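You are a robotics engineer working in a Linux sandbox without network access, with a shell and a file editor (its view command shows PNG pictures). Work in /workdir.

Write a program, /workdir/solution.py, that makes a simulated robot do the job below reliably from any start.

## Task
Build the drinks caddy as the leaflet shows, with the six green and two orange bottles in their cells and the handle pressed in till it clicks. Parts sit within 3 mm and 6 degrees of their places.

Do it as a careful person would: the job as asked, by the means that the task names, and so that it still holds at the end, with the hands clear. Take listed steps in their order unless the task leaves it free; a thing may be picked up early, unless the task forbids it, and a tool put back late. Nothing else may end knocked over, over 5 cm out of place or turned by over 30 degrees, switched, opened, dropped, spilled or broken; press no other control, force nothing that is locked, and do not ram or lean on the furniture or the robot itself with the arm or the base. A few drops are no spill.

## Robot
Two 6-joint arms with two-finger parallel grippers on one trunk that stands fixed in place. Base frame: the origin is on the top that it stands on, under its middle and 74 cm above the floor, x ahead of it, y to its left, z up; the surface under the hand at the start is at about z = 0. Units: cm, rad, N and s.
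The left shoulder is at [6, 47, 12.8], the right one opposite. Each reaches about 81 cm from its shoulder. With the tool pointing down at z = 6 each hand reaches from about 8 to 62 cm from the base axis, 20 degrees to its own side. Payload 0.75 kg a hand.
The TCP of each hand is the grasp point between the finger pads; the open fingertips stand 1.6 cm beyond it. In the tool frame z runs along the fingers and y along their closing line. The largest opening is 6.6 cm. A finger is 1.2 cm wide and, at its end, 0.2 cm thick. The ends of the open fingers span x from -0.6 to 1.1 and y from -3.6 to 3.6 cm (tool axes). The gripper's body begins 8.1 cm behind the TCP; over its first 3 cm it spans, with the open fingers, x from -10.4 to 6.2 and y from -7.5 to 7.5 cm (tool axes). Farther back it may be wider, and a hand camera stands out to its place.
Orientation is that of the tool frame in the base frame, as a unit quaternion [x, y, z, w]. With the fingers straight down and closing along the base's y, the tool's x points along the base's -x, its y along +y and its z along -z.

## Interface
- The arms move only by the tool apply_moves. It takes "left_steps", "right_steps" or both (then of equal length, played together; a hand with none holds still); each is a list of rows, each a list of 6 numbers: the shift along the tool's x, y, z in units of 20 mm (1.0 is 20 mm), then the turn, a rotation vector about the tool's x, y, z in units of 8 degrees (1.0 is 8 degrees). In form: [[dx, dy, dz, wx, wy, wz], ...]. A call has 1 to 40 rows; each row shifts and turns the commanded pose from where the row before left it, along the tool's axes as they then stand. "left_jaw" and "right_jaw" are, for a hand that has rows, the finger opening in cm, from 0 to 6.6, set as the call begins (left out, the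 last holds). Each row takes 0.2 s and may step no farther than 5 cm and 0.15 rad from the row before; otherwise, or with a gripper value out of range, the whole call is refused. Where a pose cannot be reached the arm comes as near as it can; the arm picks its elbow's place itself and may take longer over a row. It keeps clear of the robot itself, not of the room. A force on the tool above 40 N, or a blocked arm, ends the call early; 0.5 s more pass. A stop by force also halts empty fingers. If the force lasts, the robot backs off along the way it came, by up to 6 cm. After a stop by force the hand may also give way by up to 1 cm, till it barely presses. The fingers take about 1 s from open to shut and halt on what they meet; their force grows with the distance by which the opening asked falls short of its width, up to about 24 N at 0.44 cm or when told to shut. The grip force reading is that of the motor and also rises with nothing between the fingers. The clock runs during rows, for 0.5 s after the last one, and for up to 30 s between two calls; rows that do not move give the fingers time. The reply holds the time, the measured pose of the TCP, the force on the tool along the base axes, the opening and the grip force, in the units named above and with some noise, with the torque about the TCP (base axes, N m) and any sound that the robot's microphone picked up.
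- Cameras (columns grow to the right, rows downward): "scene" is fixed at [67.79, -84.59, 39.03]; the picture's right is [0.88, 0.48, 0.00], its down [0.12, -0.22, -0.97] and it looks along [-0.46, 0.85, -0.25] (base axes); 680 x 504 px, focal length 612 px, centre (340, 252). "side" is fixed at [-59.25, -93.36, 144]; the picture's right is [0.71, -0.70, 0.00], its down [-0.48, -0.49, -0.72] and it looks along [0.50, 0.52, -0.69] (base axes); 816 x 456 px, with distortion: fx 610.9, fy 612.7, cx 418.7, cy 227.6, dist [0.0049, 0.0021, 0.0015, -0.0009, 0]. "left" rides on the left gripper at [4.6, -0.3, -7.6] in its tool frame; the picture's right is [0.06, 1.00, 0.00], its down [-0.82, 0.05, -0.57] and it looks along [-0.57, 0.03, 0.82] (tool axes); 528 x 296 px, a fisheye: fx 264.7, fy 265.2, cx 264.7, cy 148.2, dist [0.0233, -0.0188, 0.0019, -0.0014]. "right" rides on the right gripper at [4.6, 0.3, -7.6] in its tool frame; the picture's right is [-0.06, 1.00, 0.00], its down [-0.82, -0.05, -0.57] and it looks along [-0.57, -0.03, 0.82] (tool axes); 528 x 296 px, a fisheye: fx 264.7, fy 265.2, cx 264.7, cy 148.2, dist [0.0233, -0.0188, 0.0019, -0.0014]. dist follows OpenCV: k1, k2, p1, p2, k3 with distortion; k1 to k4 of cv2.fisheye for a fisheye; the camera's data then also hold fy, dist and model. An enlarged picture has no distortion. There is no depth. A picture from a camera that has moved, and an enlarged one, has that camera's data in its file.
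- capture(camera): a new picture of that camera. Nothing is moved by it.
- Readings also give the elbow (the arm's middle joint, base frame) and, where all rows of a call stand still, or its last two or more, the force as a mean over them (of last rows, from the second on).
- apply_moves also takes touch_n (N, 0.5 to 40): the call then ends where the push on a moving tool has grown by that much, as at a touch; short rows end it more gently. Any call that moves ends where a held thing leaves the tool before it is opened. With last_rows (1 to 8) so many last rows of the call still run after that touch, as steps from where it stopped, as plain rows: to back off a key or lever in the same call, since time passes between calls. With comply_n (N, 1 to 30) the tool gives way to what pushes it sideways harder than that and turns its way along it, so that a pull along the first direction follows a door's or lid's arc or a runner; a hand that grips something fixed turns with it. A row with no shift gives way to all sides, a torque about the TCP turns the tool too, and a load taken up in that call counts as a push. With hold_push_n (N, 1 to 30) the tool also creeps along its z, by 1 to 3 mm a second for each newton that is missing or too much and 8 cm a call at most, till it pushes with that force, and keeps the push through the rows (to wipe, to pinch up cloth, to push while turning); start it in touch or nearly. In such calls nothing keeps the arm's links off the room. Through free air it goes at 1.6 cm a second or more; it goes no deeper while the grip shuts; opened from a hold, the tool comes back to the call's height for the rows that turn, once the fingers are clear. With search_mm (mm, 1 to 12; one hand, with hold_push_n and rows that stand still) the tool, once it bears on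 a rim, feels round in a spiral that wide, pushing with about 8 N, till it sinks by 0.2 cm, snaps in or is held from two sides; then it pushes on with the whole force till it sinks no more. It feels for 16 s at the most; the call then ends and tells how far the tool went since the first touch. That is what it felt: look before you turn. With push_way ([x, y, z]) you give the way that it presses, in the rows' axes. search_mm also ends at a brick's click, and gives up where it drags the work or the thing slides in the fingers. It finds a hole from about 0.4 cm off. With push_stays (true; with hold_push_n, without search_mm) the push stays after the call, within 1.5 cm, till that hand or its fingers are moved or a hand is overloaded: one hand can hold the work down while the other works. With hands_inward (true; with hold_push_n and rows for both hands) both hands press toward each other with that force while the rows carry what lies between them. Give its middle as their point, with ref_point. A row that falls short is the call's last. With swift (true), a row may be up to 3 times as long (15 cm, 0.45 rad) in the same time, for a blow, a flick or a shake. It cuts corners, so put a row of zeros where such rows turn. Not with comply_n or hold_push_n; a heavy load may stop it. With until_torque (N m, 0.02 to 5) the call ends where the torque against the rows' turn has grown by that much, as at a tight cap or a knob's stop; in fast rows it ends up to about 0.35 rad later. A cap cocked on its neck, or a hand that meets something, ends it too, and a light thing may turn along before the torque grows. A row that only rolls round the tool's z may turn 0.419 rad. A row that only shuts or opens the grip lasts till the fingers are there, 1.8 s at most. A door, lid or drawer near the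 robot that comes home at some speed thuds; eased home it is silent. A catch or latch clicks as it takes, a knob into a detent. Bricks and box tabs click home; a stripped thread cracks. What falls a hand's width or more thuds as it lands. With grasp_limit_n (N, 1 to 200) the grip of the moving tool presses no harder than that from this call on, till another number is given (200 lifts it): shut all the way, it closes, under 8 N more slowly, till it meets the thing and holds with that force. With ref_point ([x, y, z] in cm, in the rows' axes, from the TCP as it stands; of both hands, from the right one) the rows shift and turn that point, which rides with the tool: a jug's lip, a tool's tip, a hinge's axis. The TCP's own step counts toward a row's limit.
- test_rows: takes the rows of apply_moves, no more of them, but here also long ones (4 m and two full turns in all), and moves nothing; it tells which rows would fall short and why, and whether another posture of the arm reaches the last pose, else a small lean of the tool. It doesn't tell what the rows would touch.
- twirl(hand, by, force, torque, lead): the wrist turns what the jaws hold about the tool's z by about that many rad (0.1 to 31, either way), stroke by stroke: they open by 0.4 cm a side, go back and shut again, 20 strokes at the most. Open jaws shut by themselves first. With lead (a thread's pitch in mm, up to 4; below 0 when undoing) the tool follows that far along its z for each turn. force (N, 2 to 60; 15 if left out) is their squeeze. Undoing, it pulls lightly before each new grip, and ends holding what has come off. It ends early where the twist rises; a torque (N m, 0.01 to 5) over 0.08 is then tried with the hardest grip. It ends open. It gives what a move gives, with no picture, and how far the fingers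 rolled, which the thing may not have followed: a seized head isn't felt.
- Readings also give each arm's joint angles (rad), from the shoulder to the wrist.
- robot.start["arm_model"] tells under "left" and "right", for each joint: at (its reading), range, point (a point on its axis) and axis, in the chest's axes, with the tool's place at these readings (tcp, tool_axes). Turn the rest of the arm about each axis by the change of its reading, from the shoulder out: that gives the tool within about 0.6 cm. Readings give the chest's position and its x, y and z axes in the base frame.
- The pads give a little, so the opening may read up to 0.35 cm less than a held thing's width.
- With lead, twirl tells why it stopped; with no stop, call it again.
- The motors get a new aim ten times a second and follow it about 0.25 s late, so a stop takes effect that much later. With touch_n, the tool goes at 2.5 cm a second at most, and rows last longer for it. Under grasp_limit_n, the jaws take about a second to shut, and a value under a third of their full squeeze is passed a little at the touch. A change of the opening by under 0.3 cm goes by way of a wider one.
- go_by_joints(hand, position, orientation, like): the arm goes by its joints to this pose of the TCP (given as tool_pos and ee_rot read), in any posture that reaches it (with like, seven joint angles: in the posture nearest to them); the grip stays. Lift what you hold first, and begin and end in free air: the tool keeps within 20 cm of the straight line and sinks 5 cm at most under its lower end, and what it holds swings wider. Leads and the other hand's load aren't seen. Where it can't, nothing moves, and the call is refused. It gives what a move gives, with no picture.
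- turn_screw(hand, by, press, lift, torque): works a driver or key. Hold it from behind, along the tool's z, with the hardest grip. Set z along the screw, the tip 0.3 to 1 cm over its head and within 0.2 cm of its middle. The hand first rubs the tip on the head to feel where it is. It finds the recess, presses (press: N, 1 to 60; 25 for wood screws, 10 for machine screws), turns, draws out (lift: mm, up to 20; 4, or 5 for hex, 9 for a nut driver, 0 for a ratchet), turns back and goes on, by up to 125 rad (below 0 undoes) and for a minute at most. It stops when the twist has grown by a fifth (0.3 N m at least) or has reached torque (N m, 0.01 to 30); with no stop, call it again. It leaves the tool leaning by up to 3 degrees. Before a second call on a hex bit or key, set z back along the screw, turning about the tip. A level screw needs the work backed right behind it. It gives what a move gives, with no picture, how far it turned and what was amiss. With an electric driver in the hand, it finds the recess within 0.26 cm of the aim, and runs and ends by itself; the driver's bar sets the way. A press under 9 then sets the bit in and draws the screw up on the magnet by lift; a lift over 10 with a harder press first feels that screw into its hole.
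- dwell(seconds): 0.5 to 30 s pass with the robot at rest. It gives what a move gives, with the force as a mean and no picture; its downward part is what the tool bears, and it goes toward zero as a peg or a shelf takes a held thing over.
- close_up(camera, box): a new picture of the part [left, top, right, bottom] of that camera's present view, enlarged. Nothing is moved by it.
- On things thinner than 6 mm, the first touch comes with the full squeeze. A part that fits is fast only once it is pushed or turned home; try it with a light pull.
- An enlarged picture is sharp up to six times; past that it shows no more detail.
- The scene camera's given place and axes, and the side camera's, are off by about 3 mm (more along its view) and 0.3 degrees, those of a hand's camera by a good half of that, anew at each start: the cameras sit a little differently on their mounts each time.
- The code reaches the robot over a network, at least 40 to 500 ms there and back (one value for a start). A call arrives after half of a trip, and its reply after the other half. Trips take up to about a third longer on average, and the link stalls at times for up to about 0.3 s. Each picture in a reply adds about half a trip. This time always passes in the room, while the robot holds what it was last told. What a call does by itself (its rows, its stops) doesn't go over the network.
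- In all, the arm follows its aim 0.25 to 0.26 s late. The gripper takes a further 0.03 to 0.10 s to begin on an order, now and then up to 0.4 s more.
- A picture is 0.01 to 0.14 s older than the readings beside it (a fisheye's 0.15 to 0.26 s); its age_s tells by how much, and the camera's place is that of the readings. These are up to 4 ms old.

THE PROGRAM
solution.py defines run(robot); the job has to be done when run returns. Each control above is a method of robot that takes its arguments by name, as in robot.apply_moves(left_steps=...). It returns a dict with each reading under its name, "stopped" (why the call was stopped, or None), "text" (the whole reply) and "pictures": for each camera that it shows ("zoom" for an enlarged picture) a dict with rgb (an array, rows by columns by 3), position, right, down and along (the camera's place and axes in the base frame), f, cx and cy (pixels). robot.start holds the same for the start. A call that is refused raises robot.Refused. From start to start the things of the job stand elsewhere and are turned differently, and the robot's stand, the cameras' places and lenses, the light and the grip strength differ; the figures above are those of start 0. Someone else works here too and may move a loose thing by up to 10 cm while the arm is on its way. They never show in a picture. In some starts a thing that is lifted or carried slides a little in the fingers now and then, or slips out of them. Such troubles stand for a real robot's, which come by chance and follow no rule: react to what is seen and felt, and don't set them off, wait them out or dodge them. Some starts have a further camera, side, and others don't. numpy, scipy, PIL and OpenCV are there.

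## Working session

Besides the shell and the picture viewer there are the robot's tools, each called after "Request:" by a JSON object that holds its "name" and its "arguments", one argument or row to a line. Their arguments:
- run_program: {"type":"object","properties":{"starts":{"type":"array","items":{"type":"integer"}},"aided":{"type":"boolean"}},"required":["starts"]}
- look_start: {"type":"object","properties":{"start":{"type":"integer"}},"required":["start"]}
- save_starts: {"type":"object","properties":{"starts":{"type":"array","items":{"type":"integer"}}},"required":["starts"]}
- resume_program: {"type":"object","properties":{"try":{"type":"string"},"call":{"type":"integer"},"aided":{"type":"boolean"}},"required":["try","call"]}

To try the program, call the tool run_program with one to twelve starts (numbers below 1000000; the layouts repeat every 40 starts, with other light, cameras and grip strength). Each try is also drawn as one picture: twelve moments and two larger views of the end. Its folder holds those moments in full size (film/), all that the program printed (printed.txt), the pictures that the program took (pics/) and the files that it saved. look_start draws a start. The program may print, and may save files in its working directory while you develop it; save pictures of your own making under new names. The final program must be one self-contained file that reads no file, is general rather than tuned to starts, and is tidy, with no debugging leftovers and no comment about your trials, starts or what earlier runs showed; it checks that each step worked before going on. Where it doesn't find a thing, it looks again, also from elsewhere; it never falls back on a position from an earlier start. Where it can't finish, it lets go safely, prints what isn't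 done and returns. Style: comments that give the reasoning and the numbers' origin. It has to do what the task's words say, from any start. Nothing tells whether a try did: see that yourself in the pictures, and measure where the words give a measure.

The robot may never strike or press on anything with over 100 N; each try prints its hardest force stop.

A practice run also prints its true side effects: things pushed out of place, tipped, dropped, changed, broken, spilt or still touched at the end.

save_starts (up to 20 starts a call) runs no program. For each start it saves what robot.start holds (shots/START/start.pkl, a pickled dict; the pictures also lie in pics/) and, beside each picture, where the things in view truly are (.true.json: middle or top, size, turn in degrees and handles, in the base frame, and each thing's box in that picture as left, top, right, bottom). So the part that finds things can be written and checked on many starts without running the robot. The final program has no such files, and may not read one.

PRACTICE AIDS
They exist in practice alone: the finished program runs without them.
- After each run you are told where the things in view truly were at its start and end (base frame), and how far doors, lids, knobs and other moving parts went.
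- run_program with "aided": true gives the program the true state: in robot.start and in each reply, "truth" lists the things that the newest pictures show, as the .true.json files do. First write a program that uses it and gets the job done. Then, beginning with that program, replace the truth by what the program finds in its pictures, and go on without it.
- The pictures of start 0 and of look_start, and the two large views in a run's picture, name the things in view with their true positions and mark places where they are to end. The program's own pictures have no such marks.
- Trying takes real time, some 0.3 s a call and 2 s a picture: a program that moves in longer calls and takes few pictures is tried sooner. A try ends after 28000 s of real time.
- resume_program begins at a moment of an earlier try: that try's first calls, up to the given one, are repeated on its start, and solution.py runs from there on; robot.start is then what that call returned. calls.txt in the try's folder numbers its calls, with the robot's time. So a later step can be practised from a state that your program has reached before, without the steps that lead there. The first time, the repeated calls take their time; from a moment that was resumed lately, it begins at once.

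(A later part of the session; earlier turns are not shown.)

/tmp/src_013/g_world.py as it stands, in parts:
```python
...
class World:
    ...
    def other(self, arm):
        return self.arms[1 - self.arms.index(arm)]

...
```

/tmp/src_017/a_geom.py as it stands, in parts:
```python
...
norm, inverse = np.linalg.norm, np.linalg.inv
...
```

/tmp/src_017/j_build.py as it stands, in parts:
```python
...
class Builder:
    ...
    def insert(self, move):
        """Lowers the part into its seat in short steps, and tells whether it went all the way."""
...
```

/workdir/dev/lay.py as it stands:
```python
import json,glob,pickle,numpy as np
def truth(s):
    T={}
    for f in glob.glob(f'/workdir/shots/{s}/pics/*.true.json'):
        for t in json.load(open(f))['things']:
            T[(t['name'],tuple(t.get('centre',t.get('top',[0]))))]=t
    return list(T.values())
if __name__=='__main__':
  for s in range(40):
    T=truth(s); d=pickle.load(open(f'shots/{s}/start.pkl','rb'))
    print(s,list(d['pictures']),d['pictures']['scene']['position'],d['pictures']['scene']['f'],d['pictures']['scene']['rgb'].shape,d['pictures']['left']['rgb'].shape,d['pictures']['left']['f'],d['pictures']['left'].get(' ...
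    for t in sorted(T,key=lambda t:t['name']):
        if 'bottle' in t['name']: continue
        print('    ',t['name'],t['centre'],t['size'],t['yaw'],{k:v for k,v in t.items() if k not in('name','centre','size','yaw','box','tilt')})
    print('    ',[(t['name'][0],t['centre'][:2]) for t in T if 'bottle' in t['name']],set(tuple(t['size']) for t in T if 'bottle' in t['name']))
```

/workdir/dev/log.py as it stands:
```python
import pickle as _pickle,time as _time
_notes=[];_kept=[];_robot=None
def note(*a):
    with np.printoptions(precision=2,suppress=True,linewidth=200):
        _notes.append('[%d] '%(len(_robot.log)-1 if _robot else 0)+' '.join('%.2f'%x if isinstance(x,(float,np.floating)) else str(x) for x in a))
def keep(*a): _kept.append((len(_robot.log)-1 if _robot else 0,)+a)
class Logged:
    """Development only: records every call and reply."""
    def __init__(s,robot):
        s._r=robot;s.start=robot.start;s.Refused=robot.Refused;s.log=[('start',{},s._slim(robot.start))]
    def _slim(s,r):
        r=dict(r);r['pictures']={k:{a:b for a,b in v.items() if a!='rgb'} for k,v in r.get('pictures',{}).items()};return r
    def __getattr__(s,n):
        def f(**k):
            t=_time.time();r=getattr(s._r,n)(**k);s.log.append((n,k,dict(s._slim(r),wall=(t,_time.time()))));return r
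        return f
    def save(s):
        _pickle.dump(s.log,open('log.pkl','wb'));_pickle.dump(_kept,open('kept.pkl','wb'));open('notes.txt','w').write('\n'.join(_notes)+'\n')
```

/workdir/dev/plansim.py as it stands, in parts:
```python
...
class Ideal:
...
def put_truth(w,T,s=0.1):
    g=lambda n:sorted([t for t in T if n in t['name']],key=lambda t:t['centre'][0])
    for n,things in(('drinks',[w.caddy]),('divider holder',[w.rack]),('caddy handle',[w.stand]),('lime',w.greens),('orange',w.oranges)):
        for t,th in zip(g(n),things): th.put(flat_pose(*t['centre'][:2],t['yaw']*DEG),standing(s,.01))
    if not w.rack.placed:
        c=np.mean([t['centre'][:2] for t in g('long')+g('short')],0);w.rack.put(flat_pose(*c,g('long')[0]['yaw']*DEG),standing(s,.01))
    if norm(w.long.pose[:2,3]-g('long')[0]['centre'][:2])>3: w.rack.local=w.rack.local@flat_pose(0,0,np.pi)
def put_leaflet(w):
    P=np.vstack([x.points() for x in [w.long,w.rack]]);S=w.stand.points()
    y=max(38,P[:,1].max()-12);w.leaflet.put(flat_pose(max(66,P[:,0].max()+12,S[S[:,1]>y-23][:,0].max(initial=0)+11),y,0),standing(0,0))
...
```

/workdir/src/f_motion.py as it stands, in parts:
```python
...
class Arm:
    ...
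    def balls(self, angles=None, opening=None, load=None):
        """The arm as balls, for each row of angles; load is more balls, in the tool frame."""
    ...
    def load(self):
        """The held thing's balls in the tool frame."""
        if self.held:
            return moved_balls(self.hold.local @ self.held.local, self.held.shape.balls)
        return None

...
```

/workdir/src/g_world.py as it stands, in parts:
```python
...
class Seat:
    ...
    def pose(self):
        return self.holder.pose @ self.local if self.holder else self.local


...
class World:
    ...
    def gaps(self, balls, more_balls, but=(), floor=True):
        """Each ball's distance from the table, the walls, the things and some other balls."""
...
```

```bash
cd /workdir; kill -- -$(cat /tmp/bash_jobs.1000/8e44806fe0e9/pid); grep -n -E "MOVE|grip |lower|miss|JAM" runs/017_start125/notes.txt | sed -n 1,82p | cut -d: -f2- | cut -c1-130
```

```text
[32] MOVE long divider left 1.32 [39.62 33.24] [36.35  2.99] [0.  0.  3.2] [ 0.17  0.   -0.98] False
[41] grip long divider 0.51 [ 0.01  0.    0.08 -0.    0.    0.  ] [0.03 0.09 0.09 0.   0.   0.  ]
[48]   miss [-0.17 -0.13  8.24  0.08  0.2   0.04] hold [ 0.02  0.03  0.07 -0.15  0.52  0.13]
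[49]   lower 7.50 [-0.   -0.2   7.56 -0.24  0.06 -0.11] [-1.3  0.   1. ]
[50]   lower 6.60 [-0.04 -0.06  6.7  -0.25  0.06 -0.17] [ 0.5 -0.7  1. ]
[51]   lower 5.90 [-0.11  0.11  5.93  0.22  0.19 -0.1 ] [-0.3  0.2  1.6]
[52]   lower 5.00 [-0.07  0.    5.5  -0.16 -0.28  0.15] [-5.5  7.3  5.7]
[53]   lower 4.20 [-0.01  0.12  5.42  0.21 -0.71  0.32] [-3.3  6.5 11.1]
[53] JAM long divider
[58]   miss [-1.02  0.04  5.54 -0.23 13.24  0.02] hold [ 0.7   0.04  2.75  0.18 14.33  0.25]
[61]   miss [ 0.02 -0.25  8.34 -0.04  0.23  0.27] hold [ 0.72  0.02  2.68  0.24 14.38  0.16]
[62]   lower 7.50 [ 0.08 -0.04  7.58 -0.32 -0.19  0.16] [-1.2 -0.7  1.1]
[63]   lower 6.60 [ 0.04 -0.01  6.42 -0.1  -0.04 -0.2 ] [ 1.6 -1.8  1.9]
[64]   lower 5.90 [-0.02  0.01  6.02  0.   -0.04  0.04] [ 0.5 -1.2  1.3]
[65]   lower 5.00 [-0.04  0.05  4.85  0.15 -0.08 -0.09] [ 1.4 -1.1  1.3]
[66]   lower 4.20 [-0.07 -0.1   4.02 -0.27  0.03 -0.15] [-1.5  3.5  1.4]
[68]   miss [-0.1  -0.05  4.05  0.24 -0.08  0.04] hold [ 0.7   0.03  2.65 -0.31 14.27  0.22]
[69]   lower 3.70 [ 0.05  0.04  3.79  0.24 -0.08  0.03] [-3.1  4.3  0.9]
[70]   lower 2.60 [ 0.05 -0.04  2.68  0.03 -0.26  0.  ] [ 0.2 -0.1  1.9]
[71]   lower 1.50 [ 0.07 -0.04  1.59  0.01 -0.28 -0.07] [ 1.  -1.2  1.6]
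[72]   lower 0.40 [ 0.08  0.04  0.46  0.04 -0.22  0.04] [0.1 0.3 1.9]
[73]   lower 0.00 [ 0.07  0.03 -0.01 -0.02 -0.21  0.25] [ 0.4 -1.   4.8]
[79]   miss [ 0.02  0.09 -0.01  0.25 -0.01  0.21] hold [ 0.69  0.03  2.65 -0.32 14.23  0.22]
[79] MOVE short divider left 3.37 [28.22 36.91] [36.74 -3.34] [-3.   0.   4.8] [ 0.34  0.   -0.94] False
[88] grip short divider 0.53 [-0.13 -0.    0.04 -0.    0.   -0.  ] [-0.08 -0.01 -0.05 -0.01  0.    0.  ]
[94]   miss [-0.27 -0.06  8.85 -0.06  0.34 -0.3 ] hold [-0.12 -0.   -0.09  0.09  0.39  0.03]
[95]   lower 7.50 [-0.11  0.    7.33 -0.01  0.19 -0.08] [  4.8 -12.9   1.6]
[96]   lower 6.60 [ 0.02  0.07  6.21  0.2   0.07 -0.01] [  4.7 -11.1   1.2]
[97]   lower 5.90 [ 0.05  0.06  6.22  0.17 -0.05  0.1 ] [  4.3 -10.    1.3]
[98]   lower 5.00 [-0.03  0.02  5.29 -0.22 -0.15  0.16] [ 1.2 -3.2  0.2]
[99]   lower 4.20 [-0.08  0.09  3.92  0.24  0.06  0.17] [ 0.   1.2 -0.2]
[101]   miss [-0.01  0.02  3.89  0.15 -0.2   0.21] hold [-0.1   0.01 -0.04  0.11  0.09  0.18]
[102]   lower 3.70 [-0.01  0.    3.71  0.18 -0.2   0.09] [ 4.  -9.3  0.4]
[103]   lower 2.60 [-0.04 -0.    2.41 -0.13 -0.06 -0.2 ] [ 1.8 -4.   1.2]
[104]   lower 1.50 [-0.08 -0.03  1.61 -0.17  0.07 -0.02] [ 0.9 -1.5  1.5]
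[105]   lower 0.40 [-0.06 -0.03  0.5  -0.04  0.08 -0.19] [0.3 0.1 2. ]
[106]   lower 0.00 [-0.01 -0.07  0.28 -0.2  -0.05  0.  ] [-0.4 -0.2  1.7]
[107]   lower -0.30 [ 0.01 -0.1   0.05 -0.2  -0.05 -0.01] [-0.1 -0.7  4. ]
[113]   miss [ 0.07  0.12  0.01  1.26 -0.11  0.13] hold [-0.12  0.01 -0.04  0.08  0.05  0.2 ]
[113] MOVE short divider left 2.41 [22.45 38.75] [36.37  3.12] [-3.   0.   4.8] [ 0.  0. -1.] False
[121] grip short divider 0.53 [-0.08 -0.    0.06  0.   -0.   -0.  ] [-0.09  0.02 -0.03 -0.   -0.   -0.  ]
[128]   miss [-0.59 -0.14  6.96 -0.22  3.47 -0.24] hold [ 0.05 -0.    1.59  0.01  3.44  0.13]
[131]   miss [-0.12 -0.03  8.01  0.08  0.15 -0.02] hold [0.05 0.   1.63 0.   3.41 0.11]
[132]   lower 7.50 [-0.08 -0.08  7.48 -0.16 -0.07 -0.09] [ 4.7 -6.6  1.1]
[133]   lower 6.60 [-0.07 -0.05  6.53 -0.17 -0.07  0.06] [ 1.5 -1.8  1.1]
[134]   lower 5.90 [-0.02 -0.07  6.05 -0.05  0.04  0.04] [ 0.1 -0.4  2.4]
[135]   lower 5.00 [-0.12  0.04  4.97  0.06  0.04  0.07] [ 0.5 -1.1  1. ]
[136]   lower 4.20 [-0.11  0.08  4.04  0.41  0.26  0.03] [-1.3  2.5 -1.1]
[138]   miss [-0.1   0.07  4.06  0.25  0.17  0.1 ] hold [0.05 0.01 1.62 0.16 3.32 0.07]
[139]   lower 3.70 [-0.01 -0.08  3.86 -0.1  -0.04  0.07] [ 0.6 -1.5  1.8]
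[140]   lower 2.60 [ 0.   -0.06  2.7   0.25  0.07 -0.11] [-0.6 -0.3  2. ]
[141]   lower 1.50 [-0.   -0.01  1.52  0.24  0.08 -0.08] [ 0.5 -0.3  2.4]
[142]   lower 0.40 [ 0.02 -0.07  0.55  0.23 -0.03 -0.04] [ 0.6 -0.4  1.8]
[143]   lower 0.00 [-0.07 -0.07  0.13 -0.01  0.1   0.15] [ 3.4 -5.1  1.5]
[144]   lower -0.30 [-0.06 -0.09  0.01 -0.13  0.11  0.14] [ 1.  -2.3  7.8]
[150]   miss [ 0.04  0.08  0.    0.65 -0.12  0.31] hold [0.06 0.01 1.62 0.17 3.33 0.06]
[150] MOVE short divider left 0.66 [33.93 35.07] [36.13  9.57] [-3.   0.   4.8] [ 0.17  0.   -0.98] False
[157] grip short divider 0.53 [-0.09  0.    0.01 -0.   -0.   -0.  ] [-0.05 -0.01 -0.04 -0.    0.    0.  ]
[163]   miss [-0.94 -0.02  6.54  0.09  7.4   0.39] hold [ 0.5   0.01  1.72 -0.4   7.22 -0.05]
[166]   miss [ 0.13  0.02  8.45  0.01 -0.41 -0.17] hold [ 0.5   0.01  1.73 -0.3   6.99  0.12]
[167]   lower 7.50 [-0.04 -0.02  7.63  0.02  0.07 -0.22] [0.  0.3 2.2]
[168]   lower 6.60 [-0.13 -0.01  6.59  0.14  0.31 -0.28] [-0.9  0.4  0.8]
[169]   lower 5.90 [ 0.11  0.01  6.01 -0.   -0.25  0.34] [-0.5  0.1  1.7]
[170]   lower 5.00 [-0.04  0.02  4.91  0.01  0.22  0.27] [ 0.7 -0.1  1. ]
[171]   lower 4.20 [-0.03  0.01  4.12  0.    0.12  0.21] [-1.5  0.2  1.4]
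[173]   miss [-0.06 -0.01  4.07 -0.18  0.52  0.18] hold [ 0.47  0.01  1.74 -0.16  7.43  0.15]
[174]   lower 3.70 [ 0.04  0.03  3.73 -0.    0.16  0.3 ] [0.3 0.7 1.6]
[175]   lower 2.60 [-0.    0.02  2.61  0.08  0.17  0.36] [-0.6  1.6  1.5]
[176]   lower 1.50 [-0.01  0.04  1.5   0.1   0.09  0.05] [0.3 1.6 1.9]
[177]   lower 0.40 [-0.01 -0.08  0.47 -0.02  0.24 -0.04] [ 0.3 -0.8  1.3]
[178]   lower 0.00 [-0.01 -0.08  0.1  -0.05  0.13  0.05] [0.6 0.  2.3]
[184]   miss [ 0.01 -0.06  0.01 -0.42  0.01 -0.1 ] hold [ 0.47  0.01  1.74 -0.14  7.42  0.14]
[184] MOVE green bottle right 4.45 [ 42.88 -37.32] [32.79 12.64] [ 0.   0.  14.6] [ 0.77  0.   -0.64] False
[193] grip green bottle 2.96 [ 0.01  0.   -0.01 -0.   -0.    0.  ] [-0.01  0.05 -0.08 -0.   -0.    0.  ]
[200]   miss [-0.06 -0.14  9.86 -0.16  0.02  0.19] hold [-0.03  0.03 -0.05  0.02 -0.15 -0.02]
[201]   lower 9.00 [ 0.08  0.03  9.05  0.14 -0.02  0.09] [ 5.9 10.6 -0.7]
[202]   lower 8.10 [ 0.04 -0.03  8.37  0.09 -0.24 -0.2 ] [ 4.1  7.2 -1.6]
[203]   lower 7.40 [ 0.09 -0.09  7.28 -0.03 -0.14 -0.23] [1.3 2.6 0.4]
[204]   lower 6.50 [-0.22 -0.03  6.24 -0.29  0.48  0.34] [-0.5 -1.2 -3.4]
[205]   lower 5.70 [-0.05 -0.08  5.35 -0.1   0.32 -0.09] [0.8 2.1 0.8]
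[206]   lower 4.90 [-0.07 -0.06  4.75 -0.15  0.03 -0.19] [ 4.9  8.  -1.2]
[207]   lower 4.10 [-0.2  -0.09  3.82 -0.29  0.48  0.18] [ 0.3 -0.3 -1.5]
```

```bash
cd /workdir; cat > dev/moved.py <<'E'
"""moved.py RUNS: how far things were, when first gripped or last seen loose, from their place in the layout"""
import pickle,sys,numpy as np
from lay import truth
for d in sys.argv[1:]:
    K=[k for k in pickle.load(open(d+'/kept.pkl','rb')) if k[1]=='state'];T=truth(int(d.split('start')[1])%40)
    names={'caddy':'drinks caddy','green bottle':'lime','orange bottle':'orange soda','long divider':'long','handle':'caddy handle'}
    ns=sum(1 for k in K[:4] if k[2]=='survey');S=K[ns-1][3];out=[]
    for i,(n,k,P) in enumerate(S):
        if n in names and k:
            e=min(np.linalg.norm(np.array(t['centre'][:2])-P[:2,3]) for t in T if names[n] in t['name'])
            if e>1: out.append((n,round(e,1)))
    for i in(0,1,2):
        e=np.linalg.norm(K[-1][3][i][2][:2,3]-S[i][2][:2,3])
        if e>.7: out.append(('later',S[i][0],round(e,1)))
    print(d[5:],ns,out)
E
cd dev; python3 moved.py ../runs/01[67]_start* | cut -c4-; grep -c GONE ../runs/017*/notes.txt | tr '\n' ' '
```

```text
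016_start102 1 []
016_start105 1 []
016_start111 1 []
016_start118 1 []
016_start82 1 []
016_start83 1 []
016_start84 3 []
016_start86 1 []
016_start88 1 []
016_start91 1 []
016_start94 1 []
016_start98 1 []
017_start125 1 []
017_start127 1 []
017_start129 1 []
017_start130 1 []
017_start132 1 [('later', 'handle holder', np.float64(1.1))]
017_start133 1 []
017_start135 1 []
017_start136 1 []
017_start137 1 []
017_start144 1 []
017_start145 1 []
017_start146 1 []
../runs/017_start125/notes.txt:0 ../runs/017_start127/notes.txt:0 ../runs/017_start129/notes.txt:0 ../runs/017_start130/notes.txt:0 ../runs/017_start132/notes.txt:0 ../runs/017_start133/notes.txt:0 ../runs/017_start135/notes.txt:0 ../runs/017_start136/notes.txt:0 ../runs/017_start137/notes.txt:0 ../runs/017_start144/notes.txt:0 ../runs/017_start145/notes.txt:0 ../runs/017_start146/notes.txt:0 
```

```bash
cd /workdir; for s in 130 132 145; do echo == $s; grep -E "MOVE|grip |lower|miss|JAM" runs/017_start$s/notes.txt | grep -B7 -A2 JAM | cut -c1-130; done
```

```text
== 130
[185]   lower 4.10 [ 0.04  0.03  4.15  0.03 -0.23 -0.06] [ 0.2  2.6 -0.5]
[186]   lower 3.70 [0.01 0.06 3.54 0.04 0.04 0.09] [ 0.3 -0.1 -0.5]
[187]   lower 2.60 [ 0.1  -0.05  2.57 -0.16 -0.04 -0.13] [0.  0.2 0.7]
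[188]   lower 1.50 [ 0.04 -0.13  1.34 -0.21 -0.03 -0.24] [ 0.5  2.1 -0.4]
[189]   lower 0.40 [ 0.23 -0.09  0.67 -0.22 -0.49 -0.08] [0.8 1.3 3.6]
[192]   lower 0.00 [ 0.59 -0.07  0.66 -0.07 -1.17 -0.1 ] [1.  2.6 6.7]
[193]   lower -0.30 [ 0.72 -0.08  0.67 -0.13 -1.43 -0.03] [0.4 1.7 7.6]
[193] JAM green bottle
[198]   miss [-0.26  0.1   8.73  0.17  1.51 -0.18] hold [ 1.02 -0.01  0.93  0.18  2.33 -0.15]
[201]   miss [-0.1  -0.26  9.85 -0.33  0.15 -0.26] hold [ 1.04 -0.01  0.92  0.22  2.4  -0.18]
--
[625]   miss [ 0.26  0.07  5.98  0.25 -0.67  0.05] hold [ 0.14  0.01  0.09 -0.23 -0.31  0.18]
[626]   lower 5.20 [ 0.06 -0.15  5.15 -0.14 -0.03  0.07] [10.6 -5.9  0.4]
[627]   lower 4.30 [ 0.21 -0.04  4.27  0.03 -0.17  0.32] [ 3.2 -2.4 -1.4]
[628]   lower 3.60 [ 0.07 -0.14  3.47 -0.12  0.08  0.28] [1.7 0.5 2. ]
[629]   lower 2.70 [ 0.12  0.18  2.48  0.24 -0.25 -0.2 ] [-1.5  1.3 -2.9]
[630]   lower 1.90 [ 0.02  0.22  1.91  0.16 -0.14 -0.12] [ 2.7 -1.9 -1.4]
[632]   miss [ 1.39 -0.11  1.34 -0.23 -4.27  0.03] hold [-0.07  0.    0.33  0.18 -4.44  0.45]
[632] JAM handle
[637]   miss [ 1.43 -0.1   5.99 -0.29 -4.25 -0.28] hold [-0.07  0.01  0.37  0.17 -4.26  0.44]
[640]   miss [-0.1  -0.13  6.03 -0.02 -0.01  0.25] hold [-0.08  0.01  0.37  0.26 -4.26  0.46]
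== 132
[50]   lower 5.00 [-0.    0.07  4.89  0.13 -0.05  0.05] [ 0.1 -0.3  0.3]
[51]   lower 4.20 [-0.08  0.1   4.06  0.33  0.31  0.06] [ 0.8 -2.3  1.3]
[53]   miss [-0.12  0.08  4.04  0.36  0.49  0.03] hold [ 0.25 -0.02 -0.08 -0.17 -0.04 -0.2 ]
[54]   lower 3.70 [0.03 0.02 3.6  0.18 0.01 0.05] [ 0.6 -1.8  0.5]
[55]   lower 2.60 [ 0.03 -0.01  2.71 -0.04 -0.02  0.06] [-0.6  0.1  1.3]
[56]   lower 1.50 [ 0.02 -0.03  1.54 -0.05  0.08  0.08] [ 0.4 -0.7  1.9]
[57]   lower 0.40 [ 0.09 -0.04  0.73 -0.04 -0.04 -0.02] [-0.4  0.6  9.7]
[57] JAM long divider
[62]   miss [-0.04 -0.01  7.44  0.28  0.41 -0.03] hold [ 0.25 -0.02  0.64 -0.18 -0.02 -0.13]
[63]   lower 7.50 [ 0.16  0.01  7.58  0.11 -0.18 -0.03] [ 3.8 -6.9 -0.2]
--
[612]   miss [ 0.14 -0.12  6.08 -0.38 -0.26  0.29] hold [ 0.09 -0.01 -0.08  0.24  0.05  0.55]
[613]   lower 5.20 [-0.01 -0.07  5.32 -0.27 -0.09 -0.19] [ 0.5 -1.1  1.1]
[614]   lower 4.30 [ 0.06  0.02  4.27  0.09 -0.17  0.02] [11.4 -6.9  1.7]
[615]   lower 3.60 [ 0.05 -0.23  3.79 -0.18  0.15  0.25] [ 9.8 -6.9  1.2]
[616]   lower 2.70 [-0.1  -0.17  3.03 -0.32  0.28 -0.02] [ 5.8 -3.4 -0.2]
[617]   lower 1.90 [ 0.13  0.26  1.63  0.27 -0.23 -0.27] [-4.1  1.7 -2.1]
[619]   miss [ 1.3  -0.01  1.29  0.62 -3.34 -0.13] hold [ 0.01 -0.01  0.04 -0.62 -2.99  0.82]
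[619] JAM handle
[624]   miss [ 1.33 -0.14  5.9   0.41 -3.39 -0.4 ] hold [-0.01 -0.02  0.07 -0.3  -3.04  0.68]
[627]   miss [ 0.09  0.04  5.88  0.22 -0.36  0.23] hold [ 0.02 -0.02  0.06 -0.28 -3.22  0.64]
== 145
[385]   lower 4.90 [ 0.04 -0.03  4.91 -0.01 -0.07  0.03] [ 3.6  7.8 -0.7]
[386]   lower 4.10 [-0.04 -0.03  4.13 -0.04  0.09 -0.15] [ 1.6  4.3 -0.1]
[387]   lower 3.70 [-0.02  0.02  3.74  0.06  0.04 -0.15] [2.2 3.4 0.6]
[388]   lower 2.60 [-0.11 -0.06  2.64 -0.06  0.09 -0.03] [ 0.3  0.5 -0.4]
[389]   lower 1.50 [-0.02 -0.08  1.35 -0.17  0.15  0.02] [ 0.4  1.7 -0.1]
[390]   lower 0.40 [ 0.16 -0.02  0.52 -0.09 -0.17  0.06] [1.4 3.4 5.4]
[393]   lower 0.00 [ 0.34  0.02  0.52  0.15 -0.7  -0.03] [ 2.   2.8 10. ]
[393] JAM green bottle
[398]   miss [-0.31  0.2   9.05  0.49  1.05  0.13] hold [ 0.11  0.03  0.53  0.14  1.51 -0.02]
[399]   lower 9.00 [-0.03 -0.09  9.03 -0.24  0.01  0.1 ] [ 3.9 10.   1.6]
```

```bash
cd /workdir; export OMP_NUM_THREADS=1; cat > /tmp/t.py <<'E'
import sys;sys.path.insert(0,'dev')
from plansim import *
for n in (10,15,25,3,11,17):
    r=Ideal(n);w=World(r);put_truth(w,truth(n));put_leaflet(w)
    for a in w.arms:
        b=a.balls()[0];g=w.gaps(b,a.other.balls()[0]);i=g.argmin()
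        print(n,a.side,a.tool.pose[:3,3],i,len(b),b[i],round(g[i],1),a.tool.angles)
E
python3 /tmp/t.py; grep -E "surv -|gap -" /tmp/plans | awk '{print $1, $(NF-5),$(NF-4),$(NF-3),$(NF-2)}'; cat dev/ed.py; cat dev/build.py
```

```text
10 left [29.26 59.83 22.49] 28 48 [29.9  65.9  31.33  2.3 ] -7.2 [ 0.5  -0.3   1.89  0.    1.57  0.5 ]
10 right [ 33.36 -25.14  26.25] 0 48 [ 33.42 -21.71  24.91   0.35] 5.0 [ 0.67 -0.01  1.47  0.    1.71  0.67]
15 left [30.04 58.25 21.28] 28 48 [30.69 64.32 30.12  2.3 ] -5.6 [ 0.44 -0.29  1.93  0.    1.53  0.43]
15 right [ 36.69 -33.02  28.27] 0 48 [ 36.76 -29.58  26.94   0.35] 5.0 [ 0.43 -0.05  1.45 -0.    1.76  0.43]
25 left [39.46 61.34 25.61] 28 48 [40.14 67.41 34.45  2.3 ] -8.7 [0.4  0.04 1.43 0.   1.7  0.4 ]
25 right [ 39.6  -34.    22.86] 0 48 [ 39.67 -30.55  21.54   0.35] 5.0 [0.37 0.01 1.55 0.   1.59 0.37]
3 left [32.02 15.03 28.05] 0 48 [32.12 18.5  26.81  0.35] 5.0 [-0.89  0.23  1.1   0.    1.84 -0.88]
3 right [ 31.03 -16.88  28.84] 0 48 [ 31.09 -13.45  27.5    0.35] 5.0 [0.88 0.15 1.18 0.   1.83 0.87]
11 left [32.86 12.83 22.77] 0 48 [32.97 16.3  21.53  0.35] 5.0 [-0.9   0.28  1.2   0.    1.69 -0.9 ]
11 right [ 33.14 -11.94  26.21] 0 48 [33.21 -8.52 24.85  0.35] 5.0 [ 0.91  0.34  0.99 -0.    1.83  0.91]
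17 left [34.88  5.29 22.66] 0 48 [34.99  8.76 21.42  0.35] 5.0 [-0.96  0.64  0.62 -0.    1.91 -0.96]
17 right [ 33.11 -25.53  22.98] 0 48 [ 33.18 -22.1   21.64   0.35] 5.0 [ 0.67 -0.03  1.61 -0.    1.59  0.67]
10 surv -6.8 gap -7.2
15 surv -5.3 gap -5.6
17 surv 3.1 gap -0.6
25 surv -8.5 gap -8.7
31 surv -6.0 gap -6.3
37 surv 3.1 gap -0.6
def sub(f,a,b,n=1):
    import glob
    f=glob.glob('/workdir/src/'+f+'*')[0];s=open(f).read();assert a in s,(f,a);open(f,'w').write(s.replace(a,b) if n==0 else s.replace(a,b,n))
def between(f,a,z,b):
    import glob
    f=glob.glob('/workdir/src/'+f+'*')[0];s=open(f).read();i=s.index(a);j=s.index(z,i) if z else len(s);open(f,'w').write(s[:i]+b+s[j:])
"""build.py [final | dev EXTRA.py ...]"""
import sys,glob,re
src=''.join(open(f).read() for f in sorted(glob.glob('/workdir/src/*.py')))
if sys.argv[1]=='final':
    src=''.join(l for l in src.splitlines(True) if not l.rstrip().endswith('#DEV'))
else:
    src+='\n'+open('/workdir/dev/log.py').read()
    for f in sys.argv[2:]: src+='\n'+open(f).read()
    src+='''
_run=run
def run(robot):
    global _robot
    _robot=robot=Logged(robot)
    try: _run(robot)
    except BaseException:
        import traceback;note(traceback.format_exc());raise
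    finally: robot.save()
'''
open('/workdir/solution.py','w').write(src)
print(len(src.splitlines()),'lines')
```

```bash
cd /workdir; for s in 125 127 129 132 133 144 146; do echo == $s; grep -E "lower|HEARD|miss" runs/017_start$s/notes.txt | tail -9 | cut -c1-110; done
```

```text
== 125
[502]   lower 1.50 [-0.13  0.05  1.51 -0.08  0.05 -0.07] [-0.3  0.7  1. ]
[503]   lower 0.40 [-0.1  -0.04  0.4  -0.23 -0.01  0.11] [0.1 0.7 1.4]
[504]   lower -0.10 [-0.21 -0.01  0.15 -0.07  0.35  0.37] [5.2 6.3 0.9]
[505]   lower -0.50 [-0.29  0.01  0.11 -0.16  0.6  -0.05] [5.4 4.4 2.6]
[506]   HEARD ['heard']
[506]   lower -0.90 [-0.29  0.19  0.01  0.18  0.77 -0.14] [-1.  -7.9  9.5]
[507]   lower -1.30 [-0.49  0.17  0.03  0.09  1.39 -0.21] [-1.2 -7.5 12. ]
[508]   lower 0.00 [-0.07  0.02 -0.04 -0.28  0.13 -0.07] [-3.8 -6.3 -3.2]
[514]   miss [-0.01  0.01 -0.05 -0.13 -0.04 -0.04] hold [ 0.06 -0.02  0.01 -0.31 -0.15  0.02]
== 127
[481]   miss [-0.08  0.11  2.71 -0.05 -0.03  0.15] hold [ 0.26  0.03  0.22 -0.09  1.09  0.13]
[482]   lower 1.50 [-0.05  0.04  1.59 -0.02  0.01  0.  ] [0.6 0.2 1.3]
[483]   lower 0.40 [-0.03  0.1   0.46  0.08  0.07 -0.12] [0.8 0.2 1.2]
[484]   lower -0.10 [ 0.06  0.14  0.05  0.08 -0.08 -0.15] [2.5 1.4 5.7]
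[485]   HEARD ['heard']
[485]   lower -0.50 [ 0.03  0.18 -0.02  0.25 -0.16  0.07] [3.4 1.1 6. ]
[486]   lower -0.90 [ 0.3   0.29 -0.    0.6  -0.96  0.18] [-1.7  6.  10.3]
[487]   lower 0.00 [ 0.13  0.16 -0.01  0.21 -0.43 -0.12] [-3.3  2.4 -4. ]
[493]   miss [-0.02  0.04 -0.04 -0.03  0.01 -0.15] hold [ 0.27  0.03  0.2  -0.09  1.1   0.14]
== 129
[478]   lower 1.50 [-0.06  0.03  1.58 -0.12  0.07 -0.35] [2.6 8.8 1.6]
[479]   lower 0.40 [ 0.02  0.04  0.48 -0.06 -0.19 -0.22] [-0.3  0.7  1.4]
[480]   lower -0.10 [ 0.03 -0.01  0.04  0.   -0.2  -0.36] [1.  0.8 3.3]
[481]   HEARD ['heard']
[481]   lower -0.50 [ 0.14 -0.08 -0.11 -0.04 -0.46 -0.46] [-1.  -5.1  7.2]
[482]   lower -0.90 [ 0.29 -0.12 -0.1  -0.17 -0.9  -0.32] [-1.2 -3.9  8.5]
[483]   lower -1.30 [ 0.48 -0.14 -0.09 -0.25 -1.49 -0.34] [ 0.  -3.2 10.4]
[484]   lower 0.00 [ 0.02 -0.09 -0.12 -0.1  -0.09 -0.32] [-1.1 -6.5 -4.8]
[490]   miss [ 0.01  0.02 -0.05  0.26 -0.1  -0.15] hold [-0.04 -0.01  0.02 -0.1   0.06 -0.11]
== 132
[672]   miss [-0.03  0.08  2.38 -0.17  0.05  0.09] hold [ 0.02  0.   -0.15  0.17  0.29 -0.02]
[673]   lower 1.50 [-0.02  0.07  1.63 -0.17  0.02  0.09] [ 1.3 -1.3  1.7]
[674]   lower 0.40 [ 0.01  0.01  0.38  0.05  0.05 -0.17] [ 0.2 -0.4  1.4]
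[675]   lower -0.10 [ 0.12 -0.02  0.12 -0.03 -0.21 -0.2 ] [ 0.1 -0.9  3.9]
[676]   HEARD ['heard']
[676]   lower -0.50 [ 0.22  0.03  0.01  0.02 -0.67 -0.2 ] [-2.8  0.3  9. ]
[677]   lower -0.90 [ 0.29 -0.14  0.02 -0.46 -0.86 -0.5 ] [-3.2  0.5 12. ]
[678]   lower 0.00 [ 0.1  -0.03 -0.01 -0.12 -0.32 -0.24] [ 0.4  4.3 -5.5]
[684]   miss [-0.    0.07 -0.02  0.35  0.06 -0.03] hold [ 0.02  0.   -0.15  0.16  0.28 -0.02]
== 133
[517]   miss [ 0.09  0.01  2.89  0.1  -0.22  0.03] hold [ 0.04  0.   -0.23 -0.5   0.18  0.08]
[518]   lower 1.50 [ 0.12 -0.01  1.57  0.1  -0.22  0.11] [ 2.2 -2.2  1.4]
[519]   lower 0.40 [ 0.09 -0.02  0.54 -0.12 -0.09  0.15] [-0.1 -1.4  1.4]
[520]   lower -0.10 [ 0.17  0.02  0.08  0.02 -0.29 -0.06] [ 2.6 -3.1  5.5]
[521]   HEARD ['heard']
[521]   lower -0.50 [ 0.28  0.13  0.01  0.2  -0.58  0.07] [1.3 0.9 9.1]
[522]   lower -0.90 [ 0.43  0.18  0.02  0.34 -1.03  0.09] [-1.6  2.7 13.5]
[523]   lower 0.00 [ 0.18  0.16 -0.    0.28 -0.26 -0.03] [-1.3  2.7 -6. ]
[529]   miss [-0.01  0.03 -0.04 -0.05 -0.05 -0.14] hold [ 0.05  0.   -0.22 -0.47  0.13  0.08]
== 144
[500]   lower 0.40 [ 0.03  0.03  0.36  0.03 -0.08 -0.26] [-0.1  1.   1.5]
[501]   lower -0.10 [-0.04 -0.04 -0.05 -0.15  0.08 -0.29] [0.9 0.8 3.6]
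[502]   lower -0.50 [-0.26  0.06 -0.05  0.    0.62 -0.3 ] [0.8 0.2 6.5]
[503]   HEARD ['heard']
[503]   lower -0.90 [-0.3   0.12 -0.12  0.1   0.87 -0.28] [-0.8 -5.1  9.3]
[504]   lower -1.30 [-0.41  0.15 -0.1   0.16  1.23 -0.51] [-4.4 -9.2  8.3]
[505]   lower -1.70 [-0.66  0.2  -0.06  0.35  1.95 -0.46] [-0.8 -6.9 12.6]
[506]   lower 0.00 [-0.05  0.09 -0.16  0.06  0.16 -0.4 ] [-3.6 -4.  -3.4]
[512]   miss [ 0.03 -0.01 -0.05 -0.09 -0.08 -0.09] hold [-0.2  -0.02  0.2  -0.8  -2.    0.09]
== 146
[478]   lower 0.40 [-0.15  0.12  0.4   0.2   0.33  0.17] [-0.9 -0.5  1.1]
[479]   lower -0.10 [0.01 0.17 0.09 0.23 0.06 0.27] [-0.3  0.6  4. ]
[480]   lower -0.50 [ 0.2   0.21  0.07  0.26 -0.38  0.29] [-1.   3.1 10.1]
[481]   lower -0.90 [ 0.51  0.21  0.05  0.28 -1.29  0.14] [-1.8  5.7 12.1]
[482]   lower -1.30 [ 0.66  0.32  0.03  0.59 -1.75  0.42] [-0.5  6.3 14.1]
[483]   HEARD ['heard']
[483]   lower -1.70 [ 0.66  0.3  -0.14  0.5  -2.    0.31] [-3.4  9.  16.8]
[484]   lower 0.00 [-0.06  0.19 -0.13  0.17  0.17  0.16] [ 0.   2.5 -4.1]
[490]   miss [-0.03  0.   -0.05 -0.14  0.03  0.18] hold [-0.02  0.02 -0.08  0.31  0.23 -0.16]
```

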